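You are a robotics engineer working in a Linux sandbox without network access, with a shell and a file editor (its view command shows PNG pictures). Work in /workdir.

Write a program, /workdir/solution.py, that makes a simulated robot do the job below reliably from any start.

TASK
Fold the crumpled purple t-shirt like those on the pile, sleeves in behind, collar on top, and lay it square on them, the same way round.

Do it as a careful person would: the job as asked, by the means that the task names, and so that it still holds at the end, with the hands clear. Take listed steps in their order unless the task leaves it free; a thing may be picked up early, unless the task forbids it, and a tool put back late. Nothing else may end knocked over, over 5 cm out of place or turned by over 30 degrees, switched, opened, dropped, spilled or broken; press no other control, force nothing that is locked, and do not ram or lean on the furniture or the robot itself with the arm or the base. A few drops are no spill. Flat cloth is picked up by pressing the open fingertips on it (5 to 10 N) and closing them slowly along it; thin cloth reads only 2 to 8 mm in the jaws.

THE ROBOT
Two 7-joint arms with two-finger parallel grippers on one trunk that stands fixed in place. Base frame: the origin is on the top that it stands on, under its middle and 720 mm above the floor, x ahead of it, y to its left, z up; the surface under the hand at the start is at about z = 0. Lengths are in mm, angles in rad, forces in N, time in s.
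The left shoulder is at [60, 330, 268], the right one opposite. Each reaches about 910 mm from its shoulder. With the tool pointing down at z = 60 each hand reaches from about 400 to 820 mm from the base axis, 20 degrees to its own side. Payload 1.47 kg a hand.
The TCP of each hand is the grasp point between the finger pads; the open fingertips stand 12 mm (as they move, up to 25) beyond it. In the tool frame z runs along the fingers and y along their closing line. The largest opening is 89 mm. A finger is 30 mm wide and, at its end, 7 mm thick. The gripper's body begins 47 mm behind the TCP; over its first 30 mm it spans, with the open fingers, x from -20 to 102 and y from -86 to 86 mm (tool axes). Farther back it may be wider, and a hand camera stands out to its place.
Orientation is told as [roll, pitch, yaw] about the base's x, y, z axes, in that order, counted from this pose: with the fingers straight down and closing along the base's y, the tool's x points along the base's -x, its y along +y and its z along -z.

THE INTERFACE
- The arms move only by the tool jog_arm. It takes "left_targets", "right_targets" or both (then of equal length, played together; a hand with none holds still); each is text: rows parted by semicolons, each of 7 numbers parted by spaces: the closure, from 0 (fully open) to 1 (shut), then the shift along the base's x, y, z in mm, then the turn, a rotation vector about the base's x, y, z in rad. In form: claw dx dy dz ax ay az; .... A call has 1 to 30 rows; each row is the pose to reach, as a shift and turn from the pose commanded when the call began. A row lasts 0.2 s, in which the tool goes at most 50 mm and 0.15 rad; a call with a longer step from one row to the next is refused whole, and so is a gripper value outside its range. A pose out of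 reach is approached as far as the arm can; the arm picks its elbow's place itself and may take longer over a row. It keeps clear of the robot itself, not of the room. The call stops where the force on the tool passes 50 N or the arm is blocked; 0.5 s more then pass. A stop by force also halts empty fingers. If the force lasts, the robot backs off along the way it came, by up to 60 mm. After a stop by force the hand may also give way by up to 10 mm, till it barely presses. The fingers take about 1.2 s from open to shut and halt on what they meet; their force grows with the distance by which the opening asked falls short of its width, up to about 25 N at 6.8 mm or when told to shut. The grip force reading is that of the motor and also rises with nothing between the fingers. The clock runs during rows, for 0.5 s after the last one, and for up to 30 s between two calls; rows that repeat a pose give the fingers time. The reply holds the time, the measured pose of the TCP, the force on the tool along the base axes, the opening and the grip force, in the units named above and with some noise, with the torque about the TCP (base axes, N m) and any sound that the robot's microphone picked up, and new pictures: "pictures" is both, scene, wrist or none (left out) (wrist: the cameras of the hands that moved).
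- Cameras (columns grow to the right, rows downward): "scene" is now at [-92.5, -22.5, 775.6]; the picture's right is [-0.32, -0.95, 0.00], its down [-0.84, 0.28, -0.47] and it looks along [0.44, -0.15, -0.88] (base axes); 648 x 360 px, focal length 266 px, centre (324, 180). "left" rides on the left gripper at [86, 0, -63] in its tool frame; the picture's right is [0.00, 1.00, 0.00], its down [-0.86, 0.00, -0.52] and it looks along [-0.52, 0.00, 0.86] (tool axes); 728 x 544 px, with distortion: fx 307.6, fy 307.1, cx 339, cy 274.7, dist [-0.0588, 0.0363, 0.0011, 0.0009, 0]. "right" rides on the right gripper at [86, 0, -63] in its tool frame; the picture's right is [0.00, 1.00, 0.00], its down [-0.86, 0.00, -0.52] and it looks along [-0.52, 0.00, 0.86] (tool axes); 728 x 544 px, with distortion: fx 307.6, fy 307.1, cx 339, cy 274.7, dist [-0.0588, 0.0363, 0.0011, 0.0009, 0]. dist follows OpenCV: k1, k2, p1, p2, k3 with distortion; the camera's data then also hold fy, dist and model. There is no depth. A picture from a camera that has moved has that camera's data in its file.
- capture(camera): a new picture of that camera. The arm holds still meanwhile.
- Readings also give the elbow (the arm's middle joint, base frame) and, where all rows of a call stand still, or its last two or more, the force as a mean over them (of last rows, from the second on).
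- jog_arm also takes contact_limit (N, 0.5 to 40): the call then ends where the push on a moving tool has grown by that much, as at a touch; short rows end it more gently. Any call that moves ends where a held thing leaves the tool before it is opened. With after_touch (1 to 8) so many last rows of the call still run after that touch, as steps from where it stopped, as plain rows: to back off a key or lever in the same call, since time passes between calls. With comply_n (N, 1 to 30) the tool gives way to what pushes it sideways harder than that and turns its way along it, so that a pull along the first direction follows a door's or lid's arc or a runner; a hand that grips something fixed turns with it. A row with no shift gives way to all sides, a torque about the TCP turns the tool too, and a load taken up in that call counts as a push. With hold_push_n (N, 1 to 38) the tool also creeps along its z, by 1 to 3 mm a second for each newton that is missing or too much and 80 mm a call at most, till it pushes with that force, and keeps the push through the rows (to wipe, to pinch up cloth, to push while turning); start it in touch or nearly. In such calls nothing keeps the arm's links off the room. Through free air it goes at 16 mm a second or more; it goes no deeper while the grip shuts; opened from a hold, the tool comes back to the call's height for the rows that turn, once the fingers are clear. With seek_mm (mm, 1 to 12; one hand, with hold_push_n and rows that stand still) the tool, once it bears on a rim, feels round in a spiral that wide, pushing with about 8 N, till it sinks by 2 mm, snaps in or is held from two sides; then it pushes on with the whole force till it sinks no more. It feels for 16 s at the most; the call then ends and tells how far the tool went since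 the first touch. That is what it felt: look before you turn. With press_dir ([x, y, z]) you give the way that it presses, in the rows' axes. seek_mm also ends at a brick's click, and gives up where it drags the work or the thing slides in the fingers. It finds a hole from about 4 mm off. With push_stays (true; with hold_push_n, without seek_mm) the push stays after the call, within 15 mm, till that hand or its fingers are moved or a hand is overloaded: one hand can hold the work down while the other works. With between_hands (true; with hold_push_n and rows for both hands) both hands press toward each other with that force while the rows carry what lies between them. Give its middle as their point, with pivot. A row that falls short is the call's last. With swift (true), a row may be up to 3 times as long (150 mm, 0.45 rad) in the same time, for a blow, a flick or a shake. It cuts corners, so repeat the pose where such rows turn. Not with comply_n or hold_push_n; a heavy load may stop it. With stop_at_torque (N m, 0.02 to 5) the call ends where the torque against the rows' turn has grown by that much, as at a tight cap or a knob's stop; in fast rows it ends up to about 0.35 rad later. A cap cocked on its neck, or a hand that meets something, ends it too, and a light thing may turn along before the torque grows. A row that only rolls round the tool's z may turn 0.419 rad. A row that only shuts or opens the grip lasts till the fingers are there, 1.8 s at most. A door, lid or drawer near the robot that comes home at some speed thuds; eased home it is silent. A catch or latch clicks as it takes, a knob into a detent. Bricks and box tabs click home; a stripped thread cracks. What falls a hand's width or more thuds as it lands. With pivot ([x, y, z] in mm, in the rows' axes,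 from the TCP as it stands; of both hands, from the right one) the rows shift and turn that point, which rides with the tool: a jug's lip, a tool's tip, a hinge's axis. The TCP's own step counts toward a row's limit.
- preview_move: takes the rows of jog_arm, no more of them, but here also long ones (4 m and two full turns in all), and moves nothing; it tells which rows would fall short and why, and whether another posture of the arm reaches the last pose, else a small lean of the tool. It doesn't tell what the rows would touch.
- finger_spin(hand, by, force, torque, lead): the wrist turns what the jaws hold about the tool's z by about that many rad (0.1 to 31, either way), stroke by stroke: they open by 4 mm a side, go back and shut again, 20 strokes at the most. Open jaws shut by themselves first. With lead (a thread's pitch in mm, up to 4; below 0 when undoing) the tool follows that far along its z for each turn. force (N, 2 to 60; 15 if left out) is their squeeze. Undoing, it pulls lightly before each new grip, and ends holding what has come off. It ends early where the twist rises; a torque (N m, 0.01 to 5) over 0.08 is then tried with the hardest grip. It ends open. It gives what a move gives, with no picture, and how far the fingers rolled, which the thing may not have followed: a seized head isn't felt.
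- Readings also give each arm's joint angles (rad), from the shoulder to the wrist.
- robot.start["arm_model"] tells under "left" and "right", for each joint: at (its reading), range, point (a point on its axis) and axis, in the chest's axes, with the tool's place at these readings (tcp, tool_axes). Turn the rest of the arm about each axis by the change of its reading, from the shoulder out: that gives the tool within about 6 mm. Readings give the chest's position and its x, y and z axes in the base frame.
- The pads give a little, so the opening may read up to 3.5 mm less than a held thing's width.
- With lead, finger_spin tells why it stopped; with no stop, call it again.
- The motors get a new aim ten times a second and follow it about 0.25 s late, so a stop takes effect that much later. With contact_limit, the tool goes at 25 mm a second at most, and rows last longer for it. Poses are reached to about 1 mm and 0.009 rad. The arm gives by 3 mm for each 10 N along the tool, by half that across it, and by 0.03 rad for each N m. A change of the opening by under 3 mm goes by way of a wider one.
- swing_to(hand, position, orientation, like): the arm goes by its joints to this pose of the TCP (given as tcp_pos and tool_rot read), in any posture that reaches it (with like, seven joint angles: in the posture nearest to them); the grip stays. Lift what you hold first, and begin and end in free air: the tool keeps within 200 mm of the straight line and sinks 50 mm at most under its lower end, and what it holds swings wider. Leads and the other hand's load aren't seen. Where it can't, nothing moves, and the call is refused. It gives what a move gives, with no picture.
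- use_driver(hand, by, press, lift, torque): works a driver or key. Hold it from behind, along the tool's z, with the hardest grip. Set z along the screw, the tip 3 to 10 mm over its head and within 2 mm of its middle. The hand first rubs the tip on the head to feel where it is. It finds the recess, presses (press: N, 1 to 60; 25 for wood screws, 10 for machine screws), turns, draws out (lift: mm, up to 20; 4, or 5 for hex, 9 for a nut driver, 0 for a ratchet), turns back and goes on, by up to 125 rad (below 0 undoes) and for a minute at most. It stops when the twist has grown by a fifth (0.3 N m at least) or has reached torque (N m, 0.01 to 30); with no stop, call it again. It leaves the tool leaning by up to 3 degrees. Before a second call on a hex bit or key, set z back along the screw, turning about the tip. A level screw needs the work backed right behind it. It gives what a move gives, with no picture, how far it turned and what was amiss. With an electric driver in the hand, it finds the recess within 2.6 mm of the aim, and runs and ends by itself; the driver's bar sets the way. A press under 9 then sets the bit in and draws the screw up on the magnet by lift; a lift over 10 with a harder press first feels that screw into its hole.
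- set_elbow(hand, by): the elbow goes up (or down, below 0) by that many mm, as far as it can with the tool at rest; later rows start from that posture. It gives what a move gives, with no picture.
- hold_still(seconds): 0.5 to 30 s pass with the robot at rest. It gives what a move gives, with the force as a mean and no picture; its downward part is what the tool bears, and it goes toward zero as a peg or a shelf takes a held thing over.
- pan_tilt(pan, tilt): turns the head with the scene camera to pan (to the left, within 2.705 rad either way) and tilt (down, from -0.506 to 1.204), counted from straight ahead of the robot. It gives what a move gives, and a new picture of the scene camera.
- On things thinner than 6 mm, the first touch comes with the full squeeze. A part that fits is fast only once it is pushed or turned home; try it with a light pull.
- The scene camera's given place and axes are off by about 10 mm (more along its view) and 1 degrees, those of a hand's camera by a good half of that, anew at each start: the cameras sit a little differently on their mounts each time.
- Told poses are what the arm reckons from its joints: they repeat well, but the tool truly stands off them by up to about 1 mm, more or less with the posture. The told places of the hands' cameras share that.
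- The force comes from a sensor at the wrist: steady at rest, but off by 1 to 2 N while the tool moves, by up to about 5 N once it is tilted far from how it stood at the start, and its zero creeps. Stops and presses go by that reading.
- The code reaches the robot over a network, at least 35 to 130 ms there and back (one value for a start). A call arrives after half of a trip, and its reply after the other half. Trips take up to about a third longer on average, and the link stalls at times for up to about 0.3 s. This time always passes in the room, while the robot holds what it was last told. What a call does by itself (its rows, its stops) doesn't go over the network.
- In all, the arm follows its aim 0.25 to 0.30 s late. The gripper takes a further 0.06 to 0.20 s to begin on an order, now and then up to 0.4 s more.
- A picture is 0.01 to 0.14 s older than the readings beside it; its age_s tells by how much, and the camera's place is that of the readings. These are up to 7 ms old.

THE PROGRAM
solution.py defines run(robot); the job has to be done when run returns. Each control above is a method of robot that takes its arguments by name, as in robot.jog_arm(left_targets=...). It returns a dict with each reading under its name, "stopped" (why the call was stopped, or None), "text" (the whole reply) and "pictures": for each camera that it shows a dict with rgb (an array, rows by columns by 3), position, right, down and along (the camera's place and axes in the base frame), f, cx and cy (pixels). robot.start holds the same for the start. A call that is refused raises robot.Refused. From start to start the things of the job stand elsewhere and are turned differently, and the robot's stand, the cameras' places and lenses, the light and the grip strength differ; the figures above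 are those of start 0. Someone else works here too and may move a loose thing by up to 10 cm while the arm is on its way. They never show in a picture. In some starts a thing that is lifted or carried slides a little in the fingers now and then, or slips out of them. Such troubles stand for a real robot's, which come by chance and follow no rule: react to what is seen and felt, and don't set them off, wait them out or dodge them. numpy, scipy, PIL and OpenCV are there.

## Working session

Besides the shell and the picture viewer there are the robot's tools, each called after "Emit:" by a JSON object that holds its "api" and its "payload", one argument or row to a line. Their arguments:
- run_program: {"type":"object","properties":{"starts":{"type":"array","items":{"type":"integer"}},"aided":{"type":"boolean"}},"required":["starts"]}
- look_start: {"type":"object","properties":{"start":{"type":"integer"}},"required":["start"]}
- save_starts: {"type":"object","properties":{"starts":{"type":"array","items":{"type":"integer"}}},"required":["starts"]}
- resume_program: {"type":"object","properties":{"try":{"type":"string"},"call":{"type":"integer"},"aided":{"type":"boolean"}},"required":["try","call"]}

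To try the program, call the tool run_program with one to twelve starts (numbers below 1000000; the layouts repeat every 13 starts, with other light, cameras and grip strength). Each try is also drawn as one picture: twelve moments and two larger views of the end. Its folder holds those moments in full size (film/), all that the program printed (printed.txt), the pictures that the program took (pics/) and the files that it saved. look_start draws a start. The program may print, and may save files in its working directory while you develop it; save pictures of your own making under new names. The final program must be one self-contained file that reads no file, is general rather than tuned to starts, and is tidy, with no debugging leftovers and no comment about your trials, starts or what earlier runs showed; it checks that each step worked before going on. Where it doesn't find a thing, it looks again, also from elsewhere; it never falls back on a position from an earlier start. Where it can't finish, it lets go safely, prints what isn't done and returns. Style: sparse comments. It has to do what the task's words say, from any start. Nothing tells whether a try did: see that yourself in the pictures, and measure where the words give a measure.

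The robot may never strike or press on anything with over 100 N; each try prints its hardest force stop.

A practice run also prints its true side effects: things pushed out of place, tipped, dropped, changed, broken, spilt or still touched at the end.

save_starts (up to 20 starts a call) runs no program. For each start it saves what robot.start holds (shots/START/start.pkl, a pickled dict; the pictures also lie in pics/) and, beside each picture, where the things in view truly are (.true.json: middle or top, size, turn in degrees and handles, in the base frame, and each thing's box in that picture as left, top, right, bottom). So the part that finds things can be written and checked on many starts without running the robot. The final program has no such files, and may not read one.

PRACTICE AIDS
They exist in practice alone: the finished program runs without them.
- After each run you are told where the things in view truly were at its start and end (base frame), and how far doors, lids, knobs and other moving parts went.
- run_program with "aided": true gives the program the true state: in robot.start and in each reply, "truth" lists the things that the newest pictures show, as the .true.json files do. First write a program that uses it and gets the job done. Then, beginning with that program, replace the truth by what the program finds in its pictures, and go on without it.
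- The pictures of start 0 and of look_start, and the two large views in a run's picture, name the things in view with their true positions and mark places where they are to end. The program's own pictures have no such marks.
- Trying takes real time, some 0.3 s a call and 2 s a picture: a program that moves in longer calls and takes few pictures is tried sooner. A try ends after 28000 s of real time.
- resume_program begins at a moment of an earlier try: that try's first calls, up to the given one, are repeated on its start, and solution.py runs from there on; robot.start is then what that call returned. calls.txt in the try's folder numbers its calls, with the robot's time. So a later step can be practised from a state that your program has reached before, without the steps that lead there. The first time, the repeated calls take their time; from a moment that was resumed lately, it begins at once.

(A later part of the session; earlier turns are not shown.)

View /workdir/v/a.png

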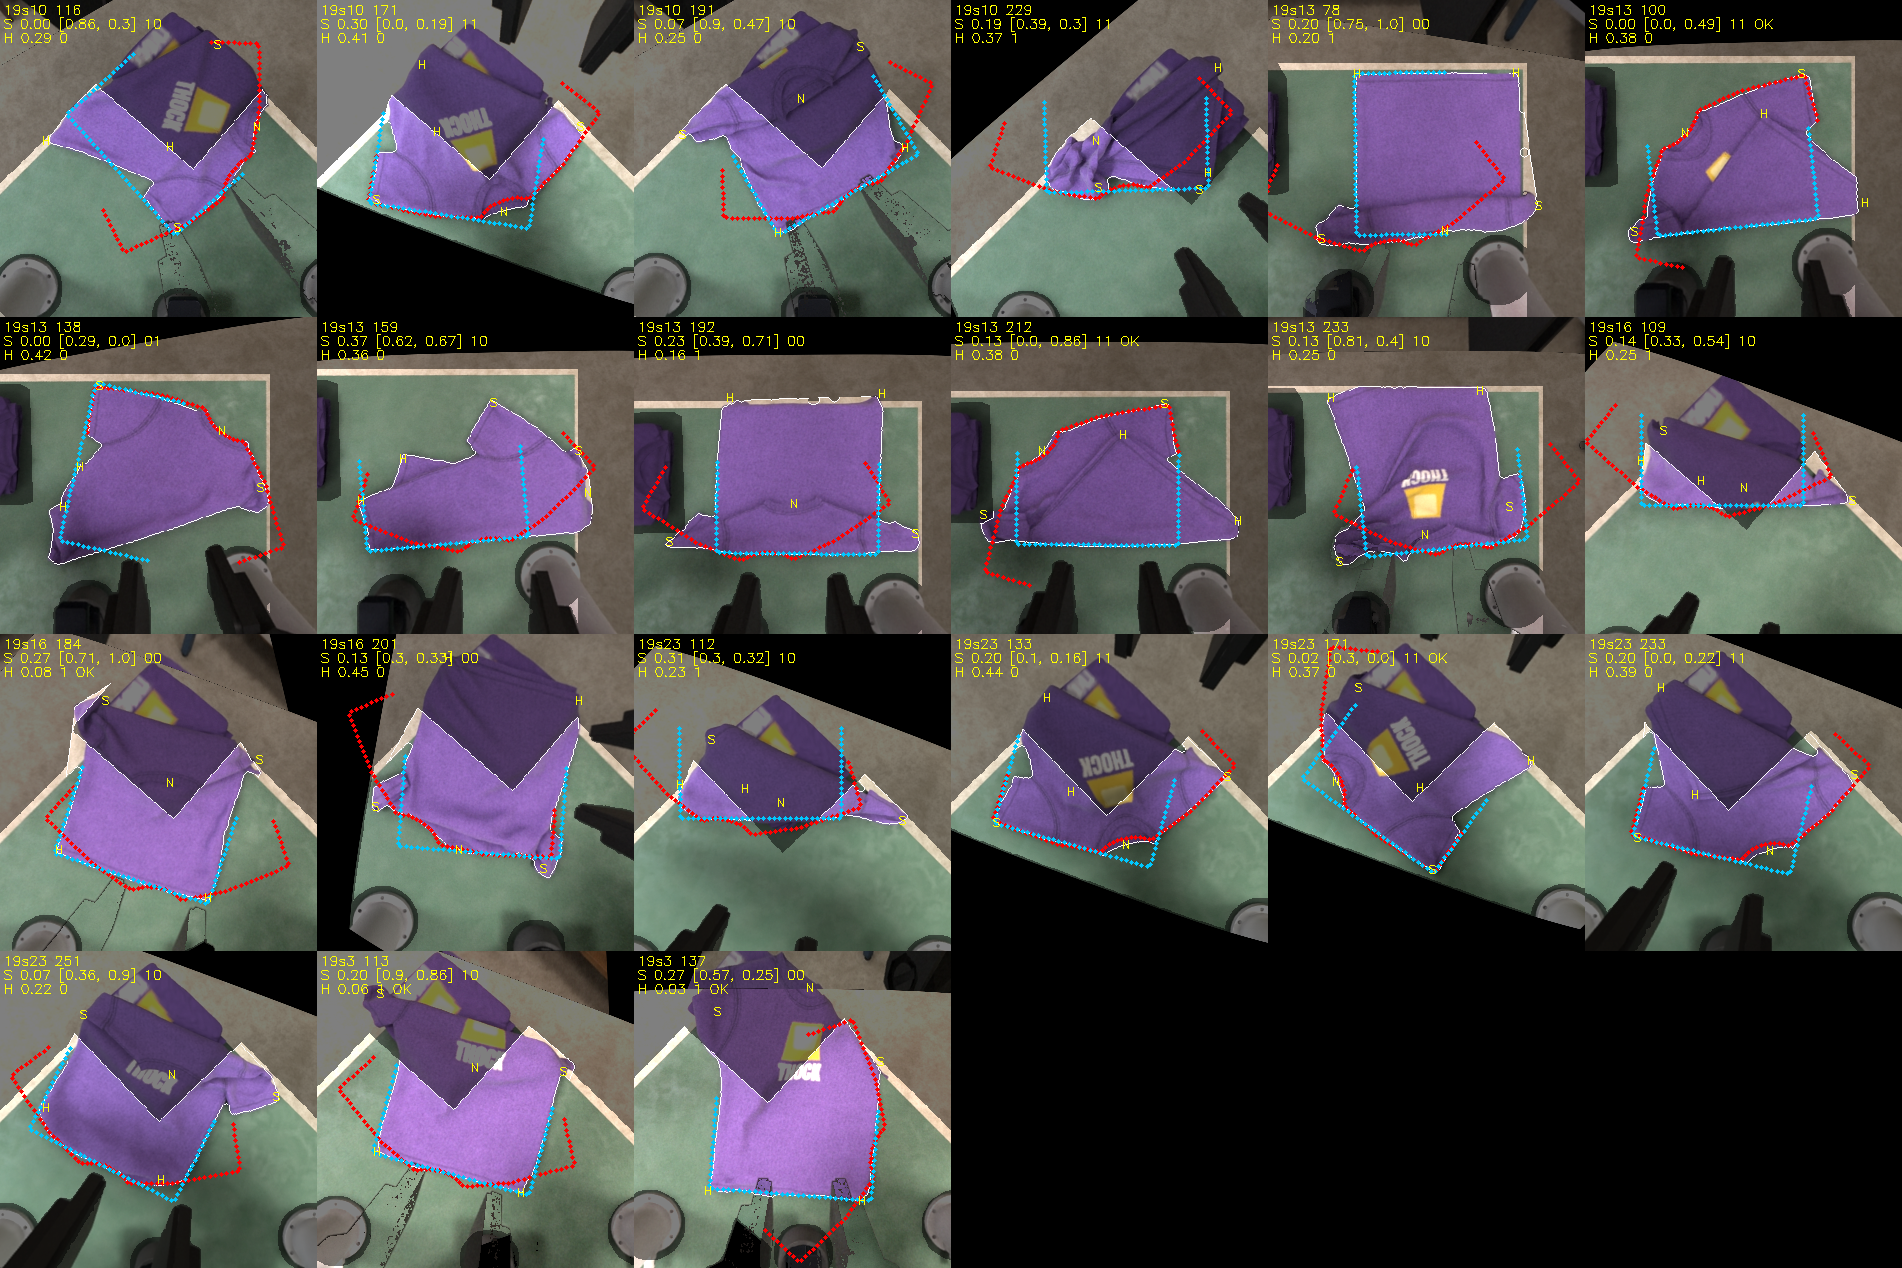

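```bash
cd /workdir && wc -l src/*.py solution.py && cat src/a_arm.py
```

```text
   284 src/a_arm.py
   350 src/b_see.py
   205 src/c_plan.py
   476 src/d_job.py
    33 src/p1.py
    86 src/z_dbg.py
  1401 solution.py
  2835 total
"""Spreads a crumpled t-shirt, folds it in half, then folds its sides under while laying it on the pile."""
import itertools

import cv2
import numpy as np
from scipy.optimize import least_squares
from scipy.spatial.transform import Rotation

HANDS = ('left', 'right')
LEFT, RIGHT = 0, 1
BOTH = (LEFT, RIGHT)
SIDES = np.array([1.0, -1.0])
SHOULDERS = np.array([[60.0, 330, 268], [60, -330, 268]])
TIP, WRIST, WRIST_OFFSET, UPPER_ARM, FOREARM = 25, 272, 76, 297.7, 351.2
RADII = np.array([65, 65, 60, 70, 55, 55, 60, 50, 48, 40, 40, 32, 25])

# A hand's state: fingertip x, y, z, the bearing of its camera, and the lean (x, y) of its fingers.
ASIDE = np.array([[340, y, 330, 0, 0, 0] for y in (430, -430)], float)


class Failed(Exception):
    pass


def dot(a, b):
    return np.einsum('...i,...i', a, b)


def norm(a):
    return np.sqrt(dot(a, a))


def unit(a):
    return a / np.maximum(norm(a), 1e-9)[..., None]


def perp(a):
    return a[..., ::-1] * [-1, 1]


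def heading(angle):
    return np.stack([np.cos(angle), np.sin(angle)], -1)


def bearing(a):
    return np.arctan2(a[..., 1], a[..., 0])


def wrap(angle):
    return (angle + np.pi) % (2 * np.pi) - np.pi


def join(*parts):
    """Stacks arrays side by side along their last axis, broadcasting the others."""
    parts = [np.atleast_1d(p) for p in parts]
    shape = np.broadcast_shapes(*(p.shape[:-1] for p in parts))
    return np.concatenate([np.broadcast_to(p, shape + p.shape[-1:]) for p in parts], -1, dtype=float)


def column(a):
    return np.asarray(a)[..., None]


def excess(value, easy, limit):
    """0 up to easy, 1 at the limit."""
    return np.maximum((value - easy) / (limit - easy), 0) ** 2


def turn_about(axis, a, b):
    return np.arctan2(dot(np.cross(a, b), axis), dot(a, b))


class Arm:
    """Elbow-up postures of one arm for an array of states; the fingers lean further where the reach needs it."""

    def __init__(self, hand, state):
        tip, lean = state[..., :3], state[..., 4:]
        shoulder = SHOULDERS[hand]
        out = unit((tip - shoulder)[..., :2])
        for i in range(7):
            angle = column(norm(lean))
            z = join(lean * np.sinc(angle / np.pi), -np.cos(angle))
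            wrist = tip - shoulder - WRIST * z
            u = join(-z[..., 2:] * out, column(dot(z[..., :2], out)))
            radius = dot(wrist[..., :2], out)
            if i < 6:
                more = np.maximum(norm(wrist - WRIST_OFFSET * u) - 585, 0) - np.maximum(220 - radius, 0)
                lean = lean + out * column(np.clip(more / 260, -0.3, 0.3))
        for _ in range(3):
            joint = wrist - WRIST_OFFSET * u
            reach, radial = norm(joint), unit(joint[..., :2])
            pitch = np.arctan2(norm(joint[..., :2]), joint[..., 2])
            upper, fore = (np.arccos(np.clip((a * a + reach ** 2 - b * b) / (2 * a * reach), -1, 1))
                           for a, b in ((UPPER_ARM, FOREARM), (FOREARM, UPPER_ARM)))
            upper, fore = pitch - upper, pitch + fore + 0.2225
            f = join(radial * column(np.sin(fore)), column(np.cos(fore)))
            u = unit(f - z * column(dot(f, z)))
        x = join(heading(state[..., 3]), 0)
        x = x - column(dot(x, z) / (1 - z[..., 2])) * (z - [0, 0, 1])
        y = np.cross(z, x)
        twist = turn_about(f, join(perp(radial), 0), np.cross(f, z))
        bend, roll = np.arccos(np.clip(dot(f, z), -1, 1)), turn_about(z, u, x)
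        sign = -SIDES[hand]
        self.joints = np.stack([sign * bearing(radial), upper - 0.1773, 0 * bend, fore - upper + 0.1773,
                                sign * twist, bend, sign * roll], -1)
        self.tcp, self.axes, self.extra_lean = tip - TIP * z, np.stack([x, y, z], -1), lean - state[..., 4:]
        elbow = UPPER_ARM * join(radial * column(np.sin(upper)), column(np.cos(upper)))
        self.balls = shoulder + np.stack(
            [0 * z - [0, 0, 150], 0 * z, elbow / 2, elbow, joint - 235 * f, joint - 120 * f, joint, wrist + 30 * z,
             wrist + 110 * z, wrist + 165 * z + 35 * y, wrist + 165 * z - 35 * y, wrist + 175 * z + 75 * x,
             wrist + 240 * z], -2)
        pole = (norm(self.balls[..., 3:, :2]) - RADII[3:]).min(-1) - 55
        self.strain = (excess(reach, 590, 635) + excess(radius, 215, 175) + excess(np.abs(roll), 2.4, 2.9)
                       + excess(bend, 0.55, 0.2) + excess(np.abs(twist), 1.2, 2.2) + 2 * excess(pole, 45, 5)
                       + excess(norm(self.extra_lean), 0, 2.0) + excess(norm((tip - shoulder)[..., :2]), 200, 155)
                       + excess(self.joints[..., 0], 1.2, 1.55))


def clash(left, right):
    gaps = [(norm(right.balls - left.balls[..., i:i + 1, :]) - RADII).min(-1) - r for i, r in enumerate(RADII)]
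    return excess(np.min(gaps, 0), 55, 8)


def axis_of(left, right):
    """Bearing from the right hand to the left, on the branch where the arms don't cross."""
    return wrap(bearing(left - right) - np.pi / 2) + np.pi / 2


def two(left, right, z, cameras, lean=(0, 0)):
    """States of both hands; cameras are counted from the line between them, and close hands lean apart."""
    axis, span = axis_of(left, right), norm(left - right)
    inward = sum(np.cos(c) * side < -0.5 for c, side in zip(cameras, SIDES))
    apart = column(np.clip((240 + 40 * inward - span) / 450, 0, 0.3)) * heading(axis)
    return np.stack([join(p, column(z), column(axis + c), lean - side * apart)
                     for p, c, side in zip((left, right), cameras, SIDES)], -2)


def one(hand, at, z, camera, lean=(0, 0)):
    """States with one hand at work and the other aside."""
    state = join(at, column(z), column(camera), lean)
    return np.stack([state if h == hand else np.broadcast_to(ASIDE[h], state.shape) for h in BOTH], -2)


def blend(a, b, t, hands):
    """States on the way from a to b; two hands turn together about their middle."""
    state = a + (b - a) * np.reshape(t, (-1,) + (1,) * max(a.ndim, b.ndim))
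    if len(hands) == 2:
        ends = [(k[..., LEFT, :2], k[..., RIGHT, :2]) for k in np.broadcast_arrays(a, b)]
        axis, span = (np.multiply.outer(t, q - p) + p
                      for p, q in ([axis_of(*e) for e in ends], [norm(e[0] - e[1]) for e in ends]))
        half = column(span / 2) * heading(axis)
        state[..., :2] = state[..., :2].mean(-2, keepdims=True) + half[..., None, :] * SIDES[:, None]
    return state


def effort(hands, keys, relief=None, pinch=True):
    """How hard it is to pass through these states; above about 1 a limit is near."""
    keys = np.broadcast_arrays(*keys)
    path = [keys[0][None]]
    for a, b in zip(keys, keys[1:]):
        path.append(blend(a, b, np.linspace(0, 1, 4 if np.abs(a - b).max() > 330 else 2)[1:], hands))
    path = np.concatenate(path)
    arms = [Arm(h, path[..., h, :] if h in hands else path[..., h, :].reshape(-1, 6)[0]) for h in BOTH]
    cost = clash(*arms)
    if len(hands) == 2:
        cost += excess(np.abs(axis_of(path[..., LEFT, :2], path[..., RIGHT, :2]) - np.pi / 2), 1.3, 1.9)
    for h in hands:
        arm, state = arms[h], path[..., h, :]
        cost += arm.strain + (state[..., 2] < 75) * excess(norm(arm.extra_lean), 0.1, 0.75)
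        cost[1:] += 9 * (np.abs(np.diff(arm.joints[..., 6], axis=0)) > np.pi)
        if relief:
            body = arm.balls[..., 9:12, :]
            cost += excess((body[..., 2] - RADII[9:12] - relief(body)).min(-1), 18, -2)
            cost += excess(state[..., 2] - relief(state), -10, -35)
        if pinch:
            cost[0] += excess(np.abs(arm.axes[0, ..., 2, 1]), 0.03, 0.3)
    return cost.max(0) + 0.3 * cost.mean(0)


def swing_path(hand, a, b, n):
    """States from a to b, round the arm's own base."""
    def polar(s):
        d = s[:2] - SHOULDERS[hand, :2]
        return np.array([norm(d), bearing(d), s[2], wrap(s[3] - bearing(d)), s[4], s[5]])
    p = np.linspace(polar(a), polar(b), n + 1)
    return join(SHOULDERS[hand, :2] + p[:, :1] * heading(p[:, 1]), p[:, 2:3], p[:, 3:4] + p[:, 1:2], p[:, 4:])


class Body:
    """Moves the arms and keeps their newest readings."""
    DOWN = np.diag([-1.0, 1, -1])

    def __init__(self, robot):
        self.robot, self.now = robot, robot.start
        self.claws = [float(np.clip(1 - self.read(h, 'finger_gap') / 89, 0, 1)) for h in BOTH]

    def read(self, hand, name):
        return np.asarray(self.now[f'{HANDS[hand]}_{name}'], float)

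    def call(self, name, **arguments):
        try:
            reply = getattr(self.robot, name)(**arguments)
        except self.robot.Refused as refusal:
            raise Failed(f'{name} was refused: {refusal}')
        if 'left_tcp_pos' in reply:
            self.now = reply
        return reply

    def axes(self, hand):
        return Rotation.from_euler('xyz', self.read(hand, 'tool_rot')).as_matrix() @ self.DOWN

    def state(self):
        rows = []
        for h in BOTH:
            x, _, z = self.axes(h).T
            level = x + x[2] / (1 - z[2]) * (z - [0, 0, 1])
            rows.append([*(self.read(h, 'tcp_pos') + TIP * z), bearing(level),
                         *(unit(z[:2]) * np.arccos(np.clip(-z[2], -1, 1)))])
        return np.array(rows)

    def swing(self, hand, state):
        arm = Arm(hand, state)
        orientation = Rotation.from_matrix(arm.axes @ self.DOWN).as_euler('xyz')
        try:
            reply = self.call('swing_to', hand=HANDS[hand], position=arm.tcp.tolist(),
                              orientation=orientation.tolist(), like=np.clip(arm.joints, -3, 3).tolist())
        except Failed:
            reply = self.glide((hand,), [np.array([state, state])], step=45)
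        if reply['stopped']:
            raise Failed(f'a swing was stopped: {reply["stopped"]}')

    def travel(self, goal, detour=True):
        """Takes the empty hands to the goal through free air, one after the other."""
        now = self.state()
        left, right = (Arm(h, swing_path(h, now[h], goal[h], 10)[1:]) for h in BOTH)
        risks = [max(clash(left, Arm(RIGHT, r[RIGHT])).max(), clash(Arm(LEFT, l[LEFT]), right).max())
                 for l, r in ((goal, now), (now, goal))]
        if min(risks) > 0.6 and detour:
            self.travel(ASIDE, False)
            return self.travel(goal, False)
        for h in BOTH if risks[0] <= risks[1] else BOTH[::-1]:
            way = norm(goal[h, :3] - now[h, :3]) + 270 * norm(goal[h, 4:] - now[h, 4:])
            if way > 8 or abs(wrap(goal[h, 3] - now[h, 3])) > 0.05:
                for state in swing_path(h, now[h], goal[h], int(way / 330) + 1)[1:]:
                    self.swing(h, state)

    def jog(self, hands, rows, **options):
        """Plays rows of (closure, tcp, axes) for each hand."""
        base = {h: (self.read(h, 'tcp_pos'), self.axes(h)) for h in hands}
        for first in range(0, len(rows[hands[0]]), 30):
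            targets = {}
            for h in hands:
                part, (p0, r0) = rows[h][first:first + 30], base[h]
                targets[f'{HANDS[h]}_targets'] = ';'.join(
                    ' '.join(f'{v:.4f}' for v in (c, *(p - p0), *Rotation.from_matrix(r @ r0.T).as_rotvec()))
                    for c, p, r in part)
                self.claws[h], base[h] = part[-1][0], part[-1][1:]
            reply = self.call('jog_arm', **targets, **options)
            if reply['stopped']:
                raise Failed(f'a move was stopped: {reply["stopped"]}')
            if 'hold_push_n' not in options and any(norm(self.read(h, 'tcp_pos') - base[h][0]) > 20 for h in hands):
                raise Failed('a move fell short')
        return reply

    def glide(self, hands, keys, claw=None, step=32, rest=0, **options):
        """Moves the hands together through the given states."""
        last, rows = self.state(), {h: [] for h in hands}
        last[:, 3] = keys[0][:, 3] + wrap(last[:, 3] - keys[0][:, 3])
        for key in keys:
            t = np.linspace(0, 1, 41)
            arms = [Arm(h, blend(last, key, t, hands)[:, h]) for h in hands]
            pace = np.max([np.maximum(norm(np.diff(a.tcp, axis=0)) / step,
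                                      norm(np.diff(a.axes, axis=0).reshape(-1, 9)) / 0.16) for a in arms], 0)
            done = np.r_[0, np.cumsum(pace + 1e-6)]
            t = np.interp(np.linspace(0, done[-1], int(done[-1]) + 2)[1:], done, t)
            for h in hands:
                arm = Arm(h, blend(last, key, t, hands)[:, h])
                rows[h] += [(self.claws[h] if claw is None else claw, p, r) for p, r in zip(arm.tcp, arm.axes)]
            last = key
        return self.jog(hands, {h: rows[h] + rows[h][-1:] * rest for h in hands}, **options)

    def grip(self, hands, closures, **options):
        return self.jog(hands, {h: [(c, self.read(h, 'tcp_pos'), self.axes(h)) for c in closures] for h in hands},
                        **options)
```

```bash
cd /workdir && cat src/b_see.py
```

```text
RES, X0, Y0, NX, NY = 2.0, -200.0, -800.0, 600, 850
OTHER, PURPLE, GREEN, YELLOW, PALE, DARK = range(1, 7)
GRID = (np.dstack(np.meshgrid(np.arange(NX), np.arange(NY), indexing='ij')) * RES + [X0, Y0]).astype(np.float32)

# The shirt's pattern: s runs across it, l toward the collar, from the middle of the neck points.
SHOULDER = [(0, -17), (30, -13), (56, 0), (148, -39)]
SLEEVE = [(148, -39), (267, -117), (212, -209)]
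HALF_WIDTH, LENGTH, KEYCAP, LETTERS, WAIST = 174, 467, -143, -202, -237
PILE_HALF, PILE_TOP = np.array([106.0, 119]), 41


class Pose:
    """A shirt's place on the table, or an array of places."""

    def __init__(self, at, angle):
        self.at, self.angle = np.asarray(at, float), angle
        self.l = heading(angle)
        self.s = -perp(self.l)

    def __call__(self, s, l):
        return self.at + column(s) * self.s + column(l) * self.l

    def reversed(self):
        return Pose(self.at, self.angle + np.pi)

    def local(self, points):
        return (points - self.at) @ np.stack([self.s, self.l], 1)

    def shifted(self, s, l):
        return Pose(self(s, l), self.angle)


def project(pic, points):
    d = points - np.asarray(pic['position'], np.float32)
    x, y, z = (d @ np.asarray(pic[k], np.float32) for k in ('right', 'down', 'along'))
    x, y = x / np.maximum(z, 1), y / np.maximum(z, 1)
    k1, k2, p1, p2, _ = pic.get('dist', [0] * 5)
    r2 = np.minimum(x * x + y * y, 9)
    q = 1 + k1 * r2 + k2 * r2 * r2
    u = pic['f'] * (x * q + 2 * p1 * x * y + p2 * (r2 + 2 * x * x)) + pic['cx']
    v = pic.get('fy', pic['f']) * (y * q + p1 * (r2 + 2 * y * y) + 2 * p2 * x * y) + pic['cy']
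    return np.where(column(z > 1), np.stack([u, v], -1), -1e4).astype(np.float32)


def colours(pic):
    rgb = cv2.GaussianBlur(pic['rgb'], (0, 0), 0.8).astype(np.float32) + 6
    a, b = np.log(rgb[..., 0] / rgb[..., 1]), np.log(rgb[..., 2] / rgb[..., 1])
    out = np.full(a.shape, OTHER, np.uint8)
    out[rgb.max(2) < 75] = DARK
    out[rgb.min(2) > 130] = PALE
    out[(b < -0.2) & (a > -0.03) & (a < -0.4 * b) & (rgb[..., 0] > 140)] = YELLOW
    out[(a < -0.04) & (b < -0.02) & (a + b < -0.15) | (a < -0.14) & (b < 0.08)] = GREEN
    out[(a > 0.06) & (b > 0.18)] = PURPLE
    return out


def remounted(pic, error):
    """The picture with its camera turned (rad) and shifted (mm) along its own axes."""
    axes = np.array([pic['right'], pic['down'], pic['along']]).T
    right, down, along = (axes @ Rotation.from_rotvec(error[:3]).as_matrix()).T
    return dict(pic, right=right, down=down, along=along, position=pic['position'] + axes @ error[3:])


def features(pic):
    """Distinct spots of a picture: their rays in the camera's axes and their descriptors."""
    spots, descriptors = cv2.SIFT_create(2000, contrastThreshold=0.01).detectAndCompute(
        cv2.cvtColor(pic['rgb'], cv2.COLOR_RGB2GRAY), None)
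    lens = np.array([[pic['f'], 0, pic['cx']], [0, pic['fy'], pic['cy']], [0, 0, 1]])
    flat = cv2.undistortPoints(np.array([[spot.pt] for spot in spots]), lens, np.array(pic['dist'], float))
    return unit(join(flat[:, 0], 1)), descriptors


def misfit(pics, rays):
    """The angles by which the rays of matched spots in two pictures fail to meet."""
    u, v = (r @ [p['right'], p['down'], p['along']] for p, r in zip(pics, rays))
    base = np.subtract(pics[0]['position'], pics[1]['position'])
    return np.cross(u, v) @ base / (np.hypot(norm(np.cross(u, base)), norm(np.cross(v, base))) + 1e-6)


def mount_errors(shots):
    """How each hand camera really sits on its mount, from (hand, picture) pairs of a still scene."""
    found, pairs = [features(pic) for _, pic in shots], []
    for i, j in itertools.combinations(range(len(shots)), 2):
        matches = cv2.BFMatcher().knnMatch(found[i][1], found[j][1], k=2)
        m, n = np.array([(a.queryIdx, a.trainIdx) for a, b in matches if a.distance < 0.7 * b.distance],
                        int).reshape(-1, 2).T
        rays = np.array([found[i][0][m], found[j][0][n]])
        rays = rays[:, (np.abs(misfit((shots[i][1], shots[j][1]), rays)) < 0.08) & (norm(rays[0] - rays[1]) > 0.05)]
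        if rays.shape[1] > 10:
            pairs.append((i, j, rays[:, ::rays.shape[1] // 80 + 1]))
    usual = np.array([0.01, 0.01, 0.01, 4, 4, 10])

    def residuals(x, noise):
        pics = [remounted(pic, x.reshape(2, 6)[hand] * usual) for hand, pic in shots]
        r = np.concatenate([[0]] + [misfit((pics[i], pics[j]), rays) for i, j, rays in pairs]) / noise
        return np.r_[np.sign(r) * np.sqrt(np.log1p(r * r)), x]

    x = np.zeros(12)
    for noise in (0.012, 0.005, 0.002):
        x = least_squares(residuals, x, args=(noise,), max_nfev=15).x
    return x.reshape(2, 6) * usual


def morph(mask, operation, mm):
    size = 2 * int(mm / RES) + 1
    kernel = cv2.getStructuringElement(cv2.MORPH_ELLIPSE, (size, size))
    return cv2.morphologyEx(mask.astype(np.uint8), operation, kernel) > 0


def depth_in(mask):
    """Distance to the mask's edge, negative outside."""
    inside, outside = (cv2.distanceTransform(m.astype(np.uint8), cv2.DIST_L2, 5) for m in (mask, ~mask))
    return RES * np.clip(inside - outside, -NY, NY)


def pieces(mask, least):
    """Connected parts of at least that area, the largest first."""
    _, labels, stats, _ = cv2.connectedComponentsWithStats(mask.astype(np.uint8))
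    return [labels == i for i in np.argsort(-stats[:, 4]) if i and stats[i, 4] * RES ** 2 > least]


def sample(field, points):
    i = np.clip(np.rint((points[..., 0] - X0) / RES).astype(int), 0, NX - 1)
    j = np.clip(np.rint((points[..., 1] - Y0) / RES).astype(int), 0, NY - 1)
    return field[i, j]


def hull_mask(points):
    mask = np.zeros((NX, NY), np.uint8)
    corners = np.rint((points - [X0, Y0]) / RES).astype(np.int32)[:, ::-1]
    return cv2.fillConvexPoly(mask, cv2.convexHull(np.ascontiguousarray(corners)), 1) > 0


def box(pose, half):
    return pose(half[0] * np.array([1, 1, -1, -1]), half[1] * np.array([1, -1, -1, 1]))


def patch(levels, widths):
    """Points (s, l) that cover a figure with these half widths at these rising values of l."""
    l = np.linspace(levels[0], levels[-1], 7)
    return np.outer(np.interp(l, levels, widths), np.linspace(-1, 1, 7)).reshape(-1, 1), np.repeat(l, 7)[:, None]


class View:
    """The colours of some pictures as seen from above, laid out on the level z; later ones fill gaps in the first."""

    def __init__(self, pics, z):
        self.z, self.eyes = z, [np.asarray(pic['position']) for pic in pics]
        self.kind, self.blind = np.zeros((NX, NY), np.uint8), np.ones((NX, NY), bool)
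        for pic in pics:
            uv = project(pic, np.dstack([GRID, np.full((NX, NY), z, np.float32)]))
            kind = cv2.remap(colours(pic), uv, None, cv2.INTER_NEAREST)
            seen = ~morph((kind == 0) | morph(kind == DARK, cv2.MORPH_OPEN, 6), cv2.MORPH_DILATE, 4)
            self.kind, self.blind = np.where(self.blind & seen, kind, self.kind), self.blind & ~seen
        self.cloth = morph(self.kind == PURPLE, cv2.MORPH_OPEN, 2)
        printed = morph((self.kind == YELLOW) | (self.kind == PALE), cv2.MORPH_CLOSE, 8)
        for part in pieces(self.cloth, 3000):
            self.cloth |= printed & hull_mask(GRID[part])
        self.cloth = morph(self.cloth, cv2.MORPH_CLOSE, 6)
        self.yellow = morph(morph(self.cloth & (self.kind == YELLOW), cv2.MORPH_OPEN, 2), cv2.MORPH_CLOSE, 30)
        self.white = self.cloth & (self.kind != PURPLE) & ~morph(self.yellow, cv2.MORPH_DILATE, 4)

    def single_out(self, pile, table):
        """Keeps only the shirt, and blanks what the pile covers and what lies beyond the table."""
        foot = box(pile, PILE_HALF + 14)
        tops = [eye[:2] + (foot - eye[:2]) * (eye[2] - self.z) / (eye[2] - PILE_TOP) for eye in self.eyes]
        covered = hull_mask(np.vstack([foot, *tops]))
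        parts = pieces(self.cloth & (depth_in(table) > -80), 6000)
        shirt = max(parts, key=lambda part: (part & ~covered).sum(), default=covered) & ~covered
        self.cloth = np.any([shirt & False] + pieces(shirt, 2000), 0)
        self.cuts = pieces(morph(self.cloth, cv2.MORPH_DILATE, 8) & self.blind & table & ~covered, 160)
        self.blind = self.blind | covered | ~(table | self.cloth)
        self.depth = depth_in(self.cloth)
        return self

    def field(self):
        return np.where(self.cloth, 1, np.where(self.blind, 0, -1)).astype(np.float32)

    def words(self):
        """The poses of the whole words on the cloth; the keycap lies toward the collar."""
        poses = []
        for part in pieces(morph(morph(self.white, cv2.MORPH_OPEN, 2), cv2.MORPH_CLOSE, 8), 2000):
            centre, size, angle = cv2.minAreaRect(GRID[part])
            for turn in range(4):
                pose = Pose(centre, np.radians(angle + 90 * turn))
                if (24 < size[turn % 2] < 62 and 80 < size[1 - turn % 2] < 160
                        and sample(self.yellow, pose(*patch((32, 46), (28, 28)))).mean() > 0.5):
                    poses.append(pose)
        return poses

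    def keycaps(self):
        """The poses of the whole keycaps on the cloth; their lettering lies away from the collar."""
        poses, white = [], GRID[self.white]
        for key in (GRID[part].mean(0) for part in pieces(self.yellow, 3500)):
            letters = white[np.abs(norm(white - key) - 70) < 30]
            if len(letters) > 50:
                poses.append(Pose(key, bearing(key - letters.mean(0))))
        return poses


def outline(*parts):
    """Points, outward normals and weights along the right half's polylines and their mirror images."""
    rows = []
    for line, weight in parts:
        for a, b in zip(np.array(line[:-1], float), np.array(line[1:], float)):
            n = int(norm(b - a) / 12) + 1
            rows += [[*(a + (b - a) * (i + 0.5) / n), *perp(unit(b - a)), weight] for i in range(n)]
    return np.vstack([rows, np.array(rows) * [-1, 1, -1, 1, 1]])


def match(field, shape, guess, span, turn, slack):
    """The pose near the guess at which the shape lies best on the edges of the field, and how well."""
    pose, near_edge = guess, np.abs(depth_in(field > 0)) < 40
    for step, slack, span, turn in ((8.0, 10, span, turn), (2.0, slack, 10, 0.07)):
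        soft = cv2.GaussianBlur(field, (0, 0), 0.6 * slack / RES + 0.5)
        shifts = np.arange(-span, span + 0.1, step)
        places = pose.at + np.stack(np.meshgrid(shifts, shifts), -1).reshape(-1, 1, 2)
        if span > 60:
            places = places[sample(near_edge, places[:, 0])]
        best = -9
        for angle in pose.angle + np.arange(-turn, turn + 1e-6, step / 150):
            inside, outside = (Pose((0, 0), angle)(*(shape[:, :2] + k * (slack + 2) * shape[:, 2:4]).T) for k in (-1, 1))
            score = (sample(soft, places + inside) - sample(soft, places + outside)) @ shape[:, 4] / shape[:, 4].sum() / 2
            if score.max() > best:
                best, found = score.max(), Pose(places[score.argmax(), 0], angle)
        pose = found
    return pose, best


def edge_line(points, half):
    """Slope, height and roughness of the line that bounds the points (s, l) from above, over s within half."""
    across = np.linspace(-half, half, 15)
    tops = np.array([points[np.abs(points[:, 0] - s) < 4, 1].max(initial=-999) for s in across])
    slope = np.median((tops[7:] - tops[:8]) / half)
    height = np.median(tops - slope * across)
    return slope, height, np.sort(np.abs(tops - slope * across - height))[-3]


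def find_pile(view):
    """The pile's pose and the quality of the fit: a rectangle about a keycap."""
    shape = outline(([(0, 109), (75, 106)], 1), ([(103, 80), (97, -85)], 1), ([(70, -111), (0, -114)], 1))
    fits = [match(view.field(), shape, key.shifted(0, 28), 24, 0.3, 5) for key in view.keycaps()]
    return max(fits, key=lambda fit: fit[1], default=(None, 0))


def astray(view, points):
    """The share of these points that are not seen on the cloth's outline; unseen ones count a third."""
    return np.where(sample(view.blind, points), 0.3, np.abs(sample(view.depth, points)) > 11).mean()


def covers(view, points):
    return ((sample(view.depth, points) > -4) | sample(view.blind, points)).all()


def match_anywhere(view, shape):
    points = GRID[view.cloth]
    guess = Pose((points.min(0) + points.max(0)) / 2, 0)
    return match(view.field(), shape, guess, np.ptp(points, axis=0).max() / 2, np.pi, 3)[0]


def find_shoulders(view):
    """The pose of a shirt whose shoulders and at least one sleeve lie open, or None."""
    pose = match_anywhere(view, outline((SHOULDER, 2), (SLEEVE[:2], 1), (SLEEVE[1:], 0.5)))
    shoulders, sleeves = (pose(*outline((line, 1))[:, :2].T) for line in (SHOULDER, SLEEVE))
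    if (astray(view, shoulders) < 0.19 and min(astray(view, sleeve) for sleeve in np.split(sleeves, 2)) < 0.25
            and covers(view, pose(*patch((-150, -75), (120, 120)))) and covers(view, pose([-56, 56], -5))):
        return pose
    return None


def find_hem(view):
    """The pose of a shirt whose lower half lies open, or None."""
    shape = outline(([(HALF_WIDTH, 200), (HALF_WIDTH, 0), (0, 0)], 1))
    pose = match_anywhere(view, shape)
    if astray(view, pose(*shape[:, :2].T)) < 0.13 and covers(view, pose(*patch((20, 270), (150, 150)))):
        return pose.shifted(0, LENGTH)
    return None


def find_face(view):
    """The pose of a shirt that lies face up and open about the waist, and the s of its two sides there, or None."""
    sides = outline(([(HALF_WIDTH, WAIST - LETTERS), (HALF_WIDTH, WAIST - LETTERS - 130)], 1))
    for word in view.words():
        fit, quality = match(view.field(), sides, word, 8, 0.14, 5)
        pose = Pose(word.at, fit.angle if quality > 0.5 else word.angle).shifted(0, -LETTERS)
        s, l = pose.local(GRID[view.cloth]).T
        band = s[(np.abs(l - WAIST + 15) < 10) & (np.abs(s) < 240)]
        edges = np.array([band.min(initial=0), band.max(initial=0)])
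        print('face', quality, edges, covers(view, pose(*patch((-360, -130), (130, 130)))))
        if (np.abs(edges) > HALF_WIDTH - 28).all() and covers(view, pose(*patch((-360, -130), (130, 130)))):
            return pose, np.clip(edges, -HALF_WIDTH, HALF_WIDTH)
    return None


def find_half(view):
    """The pose of a shirt that lies neatly folded in half, face up, and the l of its fold and of its top, or None."""
    points = GRID[view.cloth]
    for key in (key for key in view.keycaps() if sample(view.cloth, key.at)):
        for _ in range(2):
            slope, depth, rough = edge_line(key.reversed().local(points), 140)
            key = Pose(key.at, key.angle + np.arctan(slope))
        pose, fold = key.shifted(0, -KEYCAP), KEYCAP - depth
        s, l = pose.local(points).T
        top, band = l[np.abs(s) < 110].max(), s[np.abs(l - fold - 25) < 8]
        print('half', fold, top, rough, band.min(initial=0), band.max(initial=0), s.min(), s.max())
        if (rough < 9 and 228 < top - fold < 262 and -20 < top < 20 and min(s.max(), -s.min()) > HALF_WIDTH + 12
                and min(band.max(initial=0), -band.min(initial=0)) > HALF_WIDTH - 25):
            return pose, fold, top
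    return None


def find_packet(view, pile):
    """The cloth on and about the pile, and the pose of the rectangle round it."""
    parts = [part for part in pieces(view.cloth, 20000) if sample(part, box(pile, PILE_HALF / 2)).any()]
    if not parts:
        raise Failed('the pile was not seen')
    centre, _, angle = cv2.minAreaRect(GRID[parts[0]])
    return parts[0], Pose(centre, pile.angle + wrap(4 * (np.radians(angle) - pile.angle)) / 4)


def untidiness(view, points, pile):
    """How far the cloth is from lying square on the pile, keycap in the middle; up to 1 is neat."""
    edges = []
    for turn in range(4):
        side = Pose(pile.at, pile.angle + turn * np.pi / 2)
        local = side.local(points)
        slope, height, _ = edge_line(local, 80)
        half = PILE_HALF[1 - turn % 2]
        edges.append((abs(local[:, 1].max() - half) / 24, abs(slope) / 0.17,
                      (local[:, 1] - slope * local[:, 0] - height).max() / (15 if turn else 24)))
    keys = [max(norm(pile.local(key.at) - [0, -20]) / 22, abs(wrap(key.angle - pile.angle)) / 0.2)
            for key in view.keycaps()]
    print('inspect', pile.local(points).min(0), pile.local(points).max(0), np.round(edges, 2).tolist(), keys)
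    return max(np.max(edges), min(keys, default=9))


def pinch_point(points, corner):
    return points[norm(points - corner) < 34].mean(0).astype(float)


def loose_ends(points):
    """Places to pinch on the outline, the thinnest and most outlying first."""
    middle, ends = points.mean(0), []
    hull = cv2.convexHull(points)[:, 0]
    for p in sorted(hull, key=lambda p: (norm(points - p) < 45).sum() * RES ** 2 / 25 - norm(p - middle)):
        if all(norm(p - q) > 70 for q in ends):
            ends.append(p)
    return [pinch_point(points, p) for p in ends]
```

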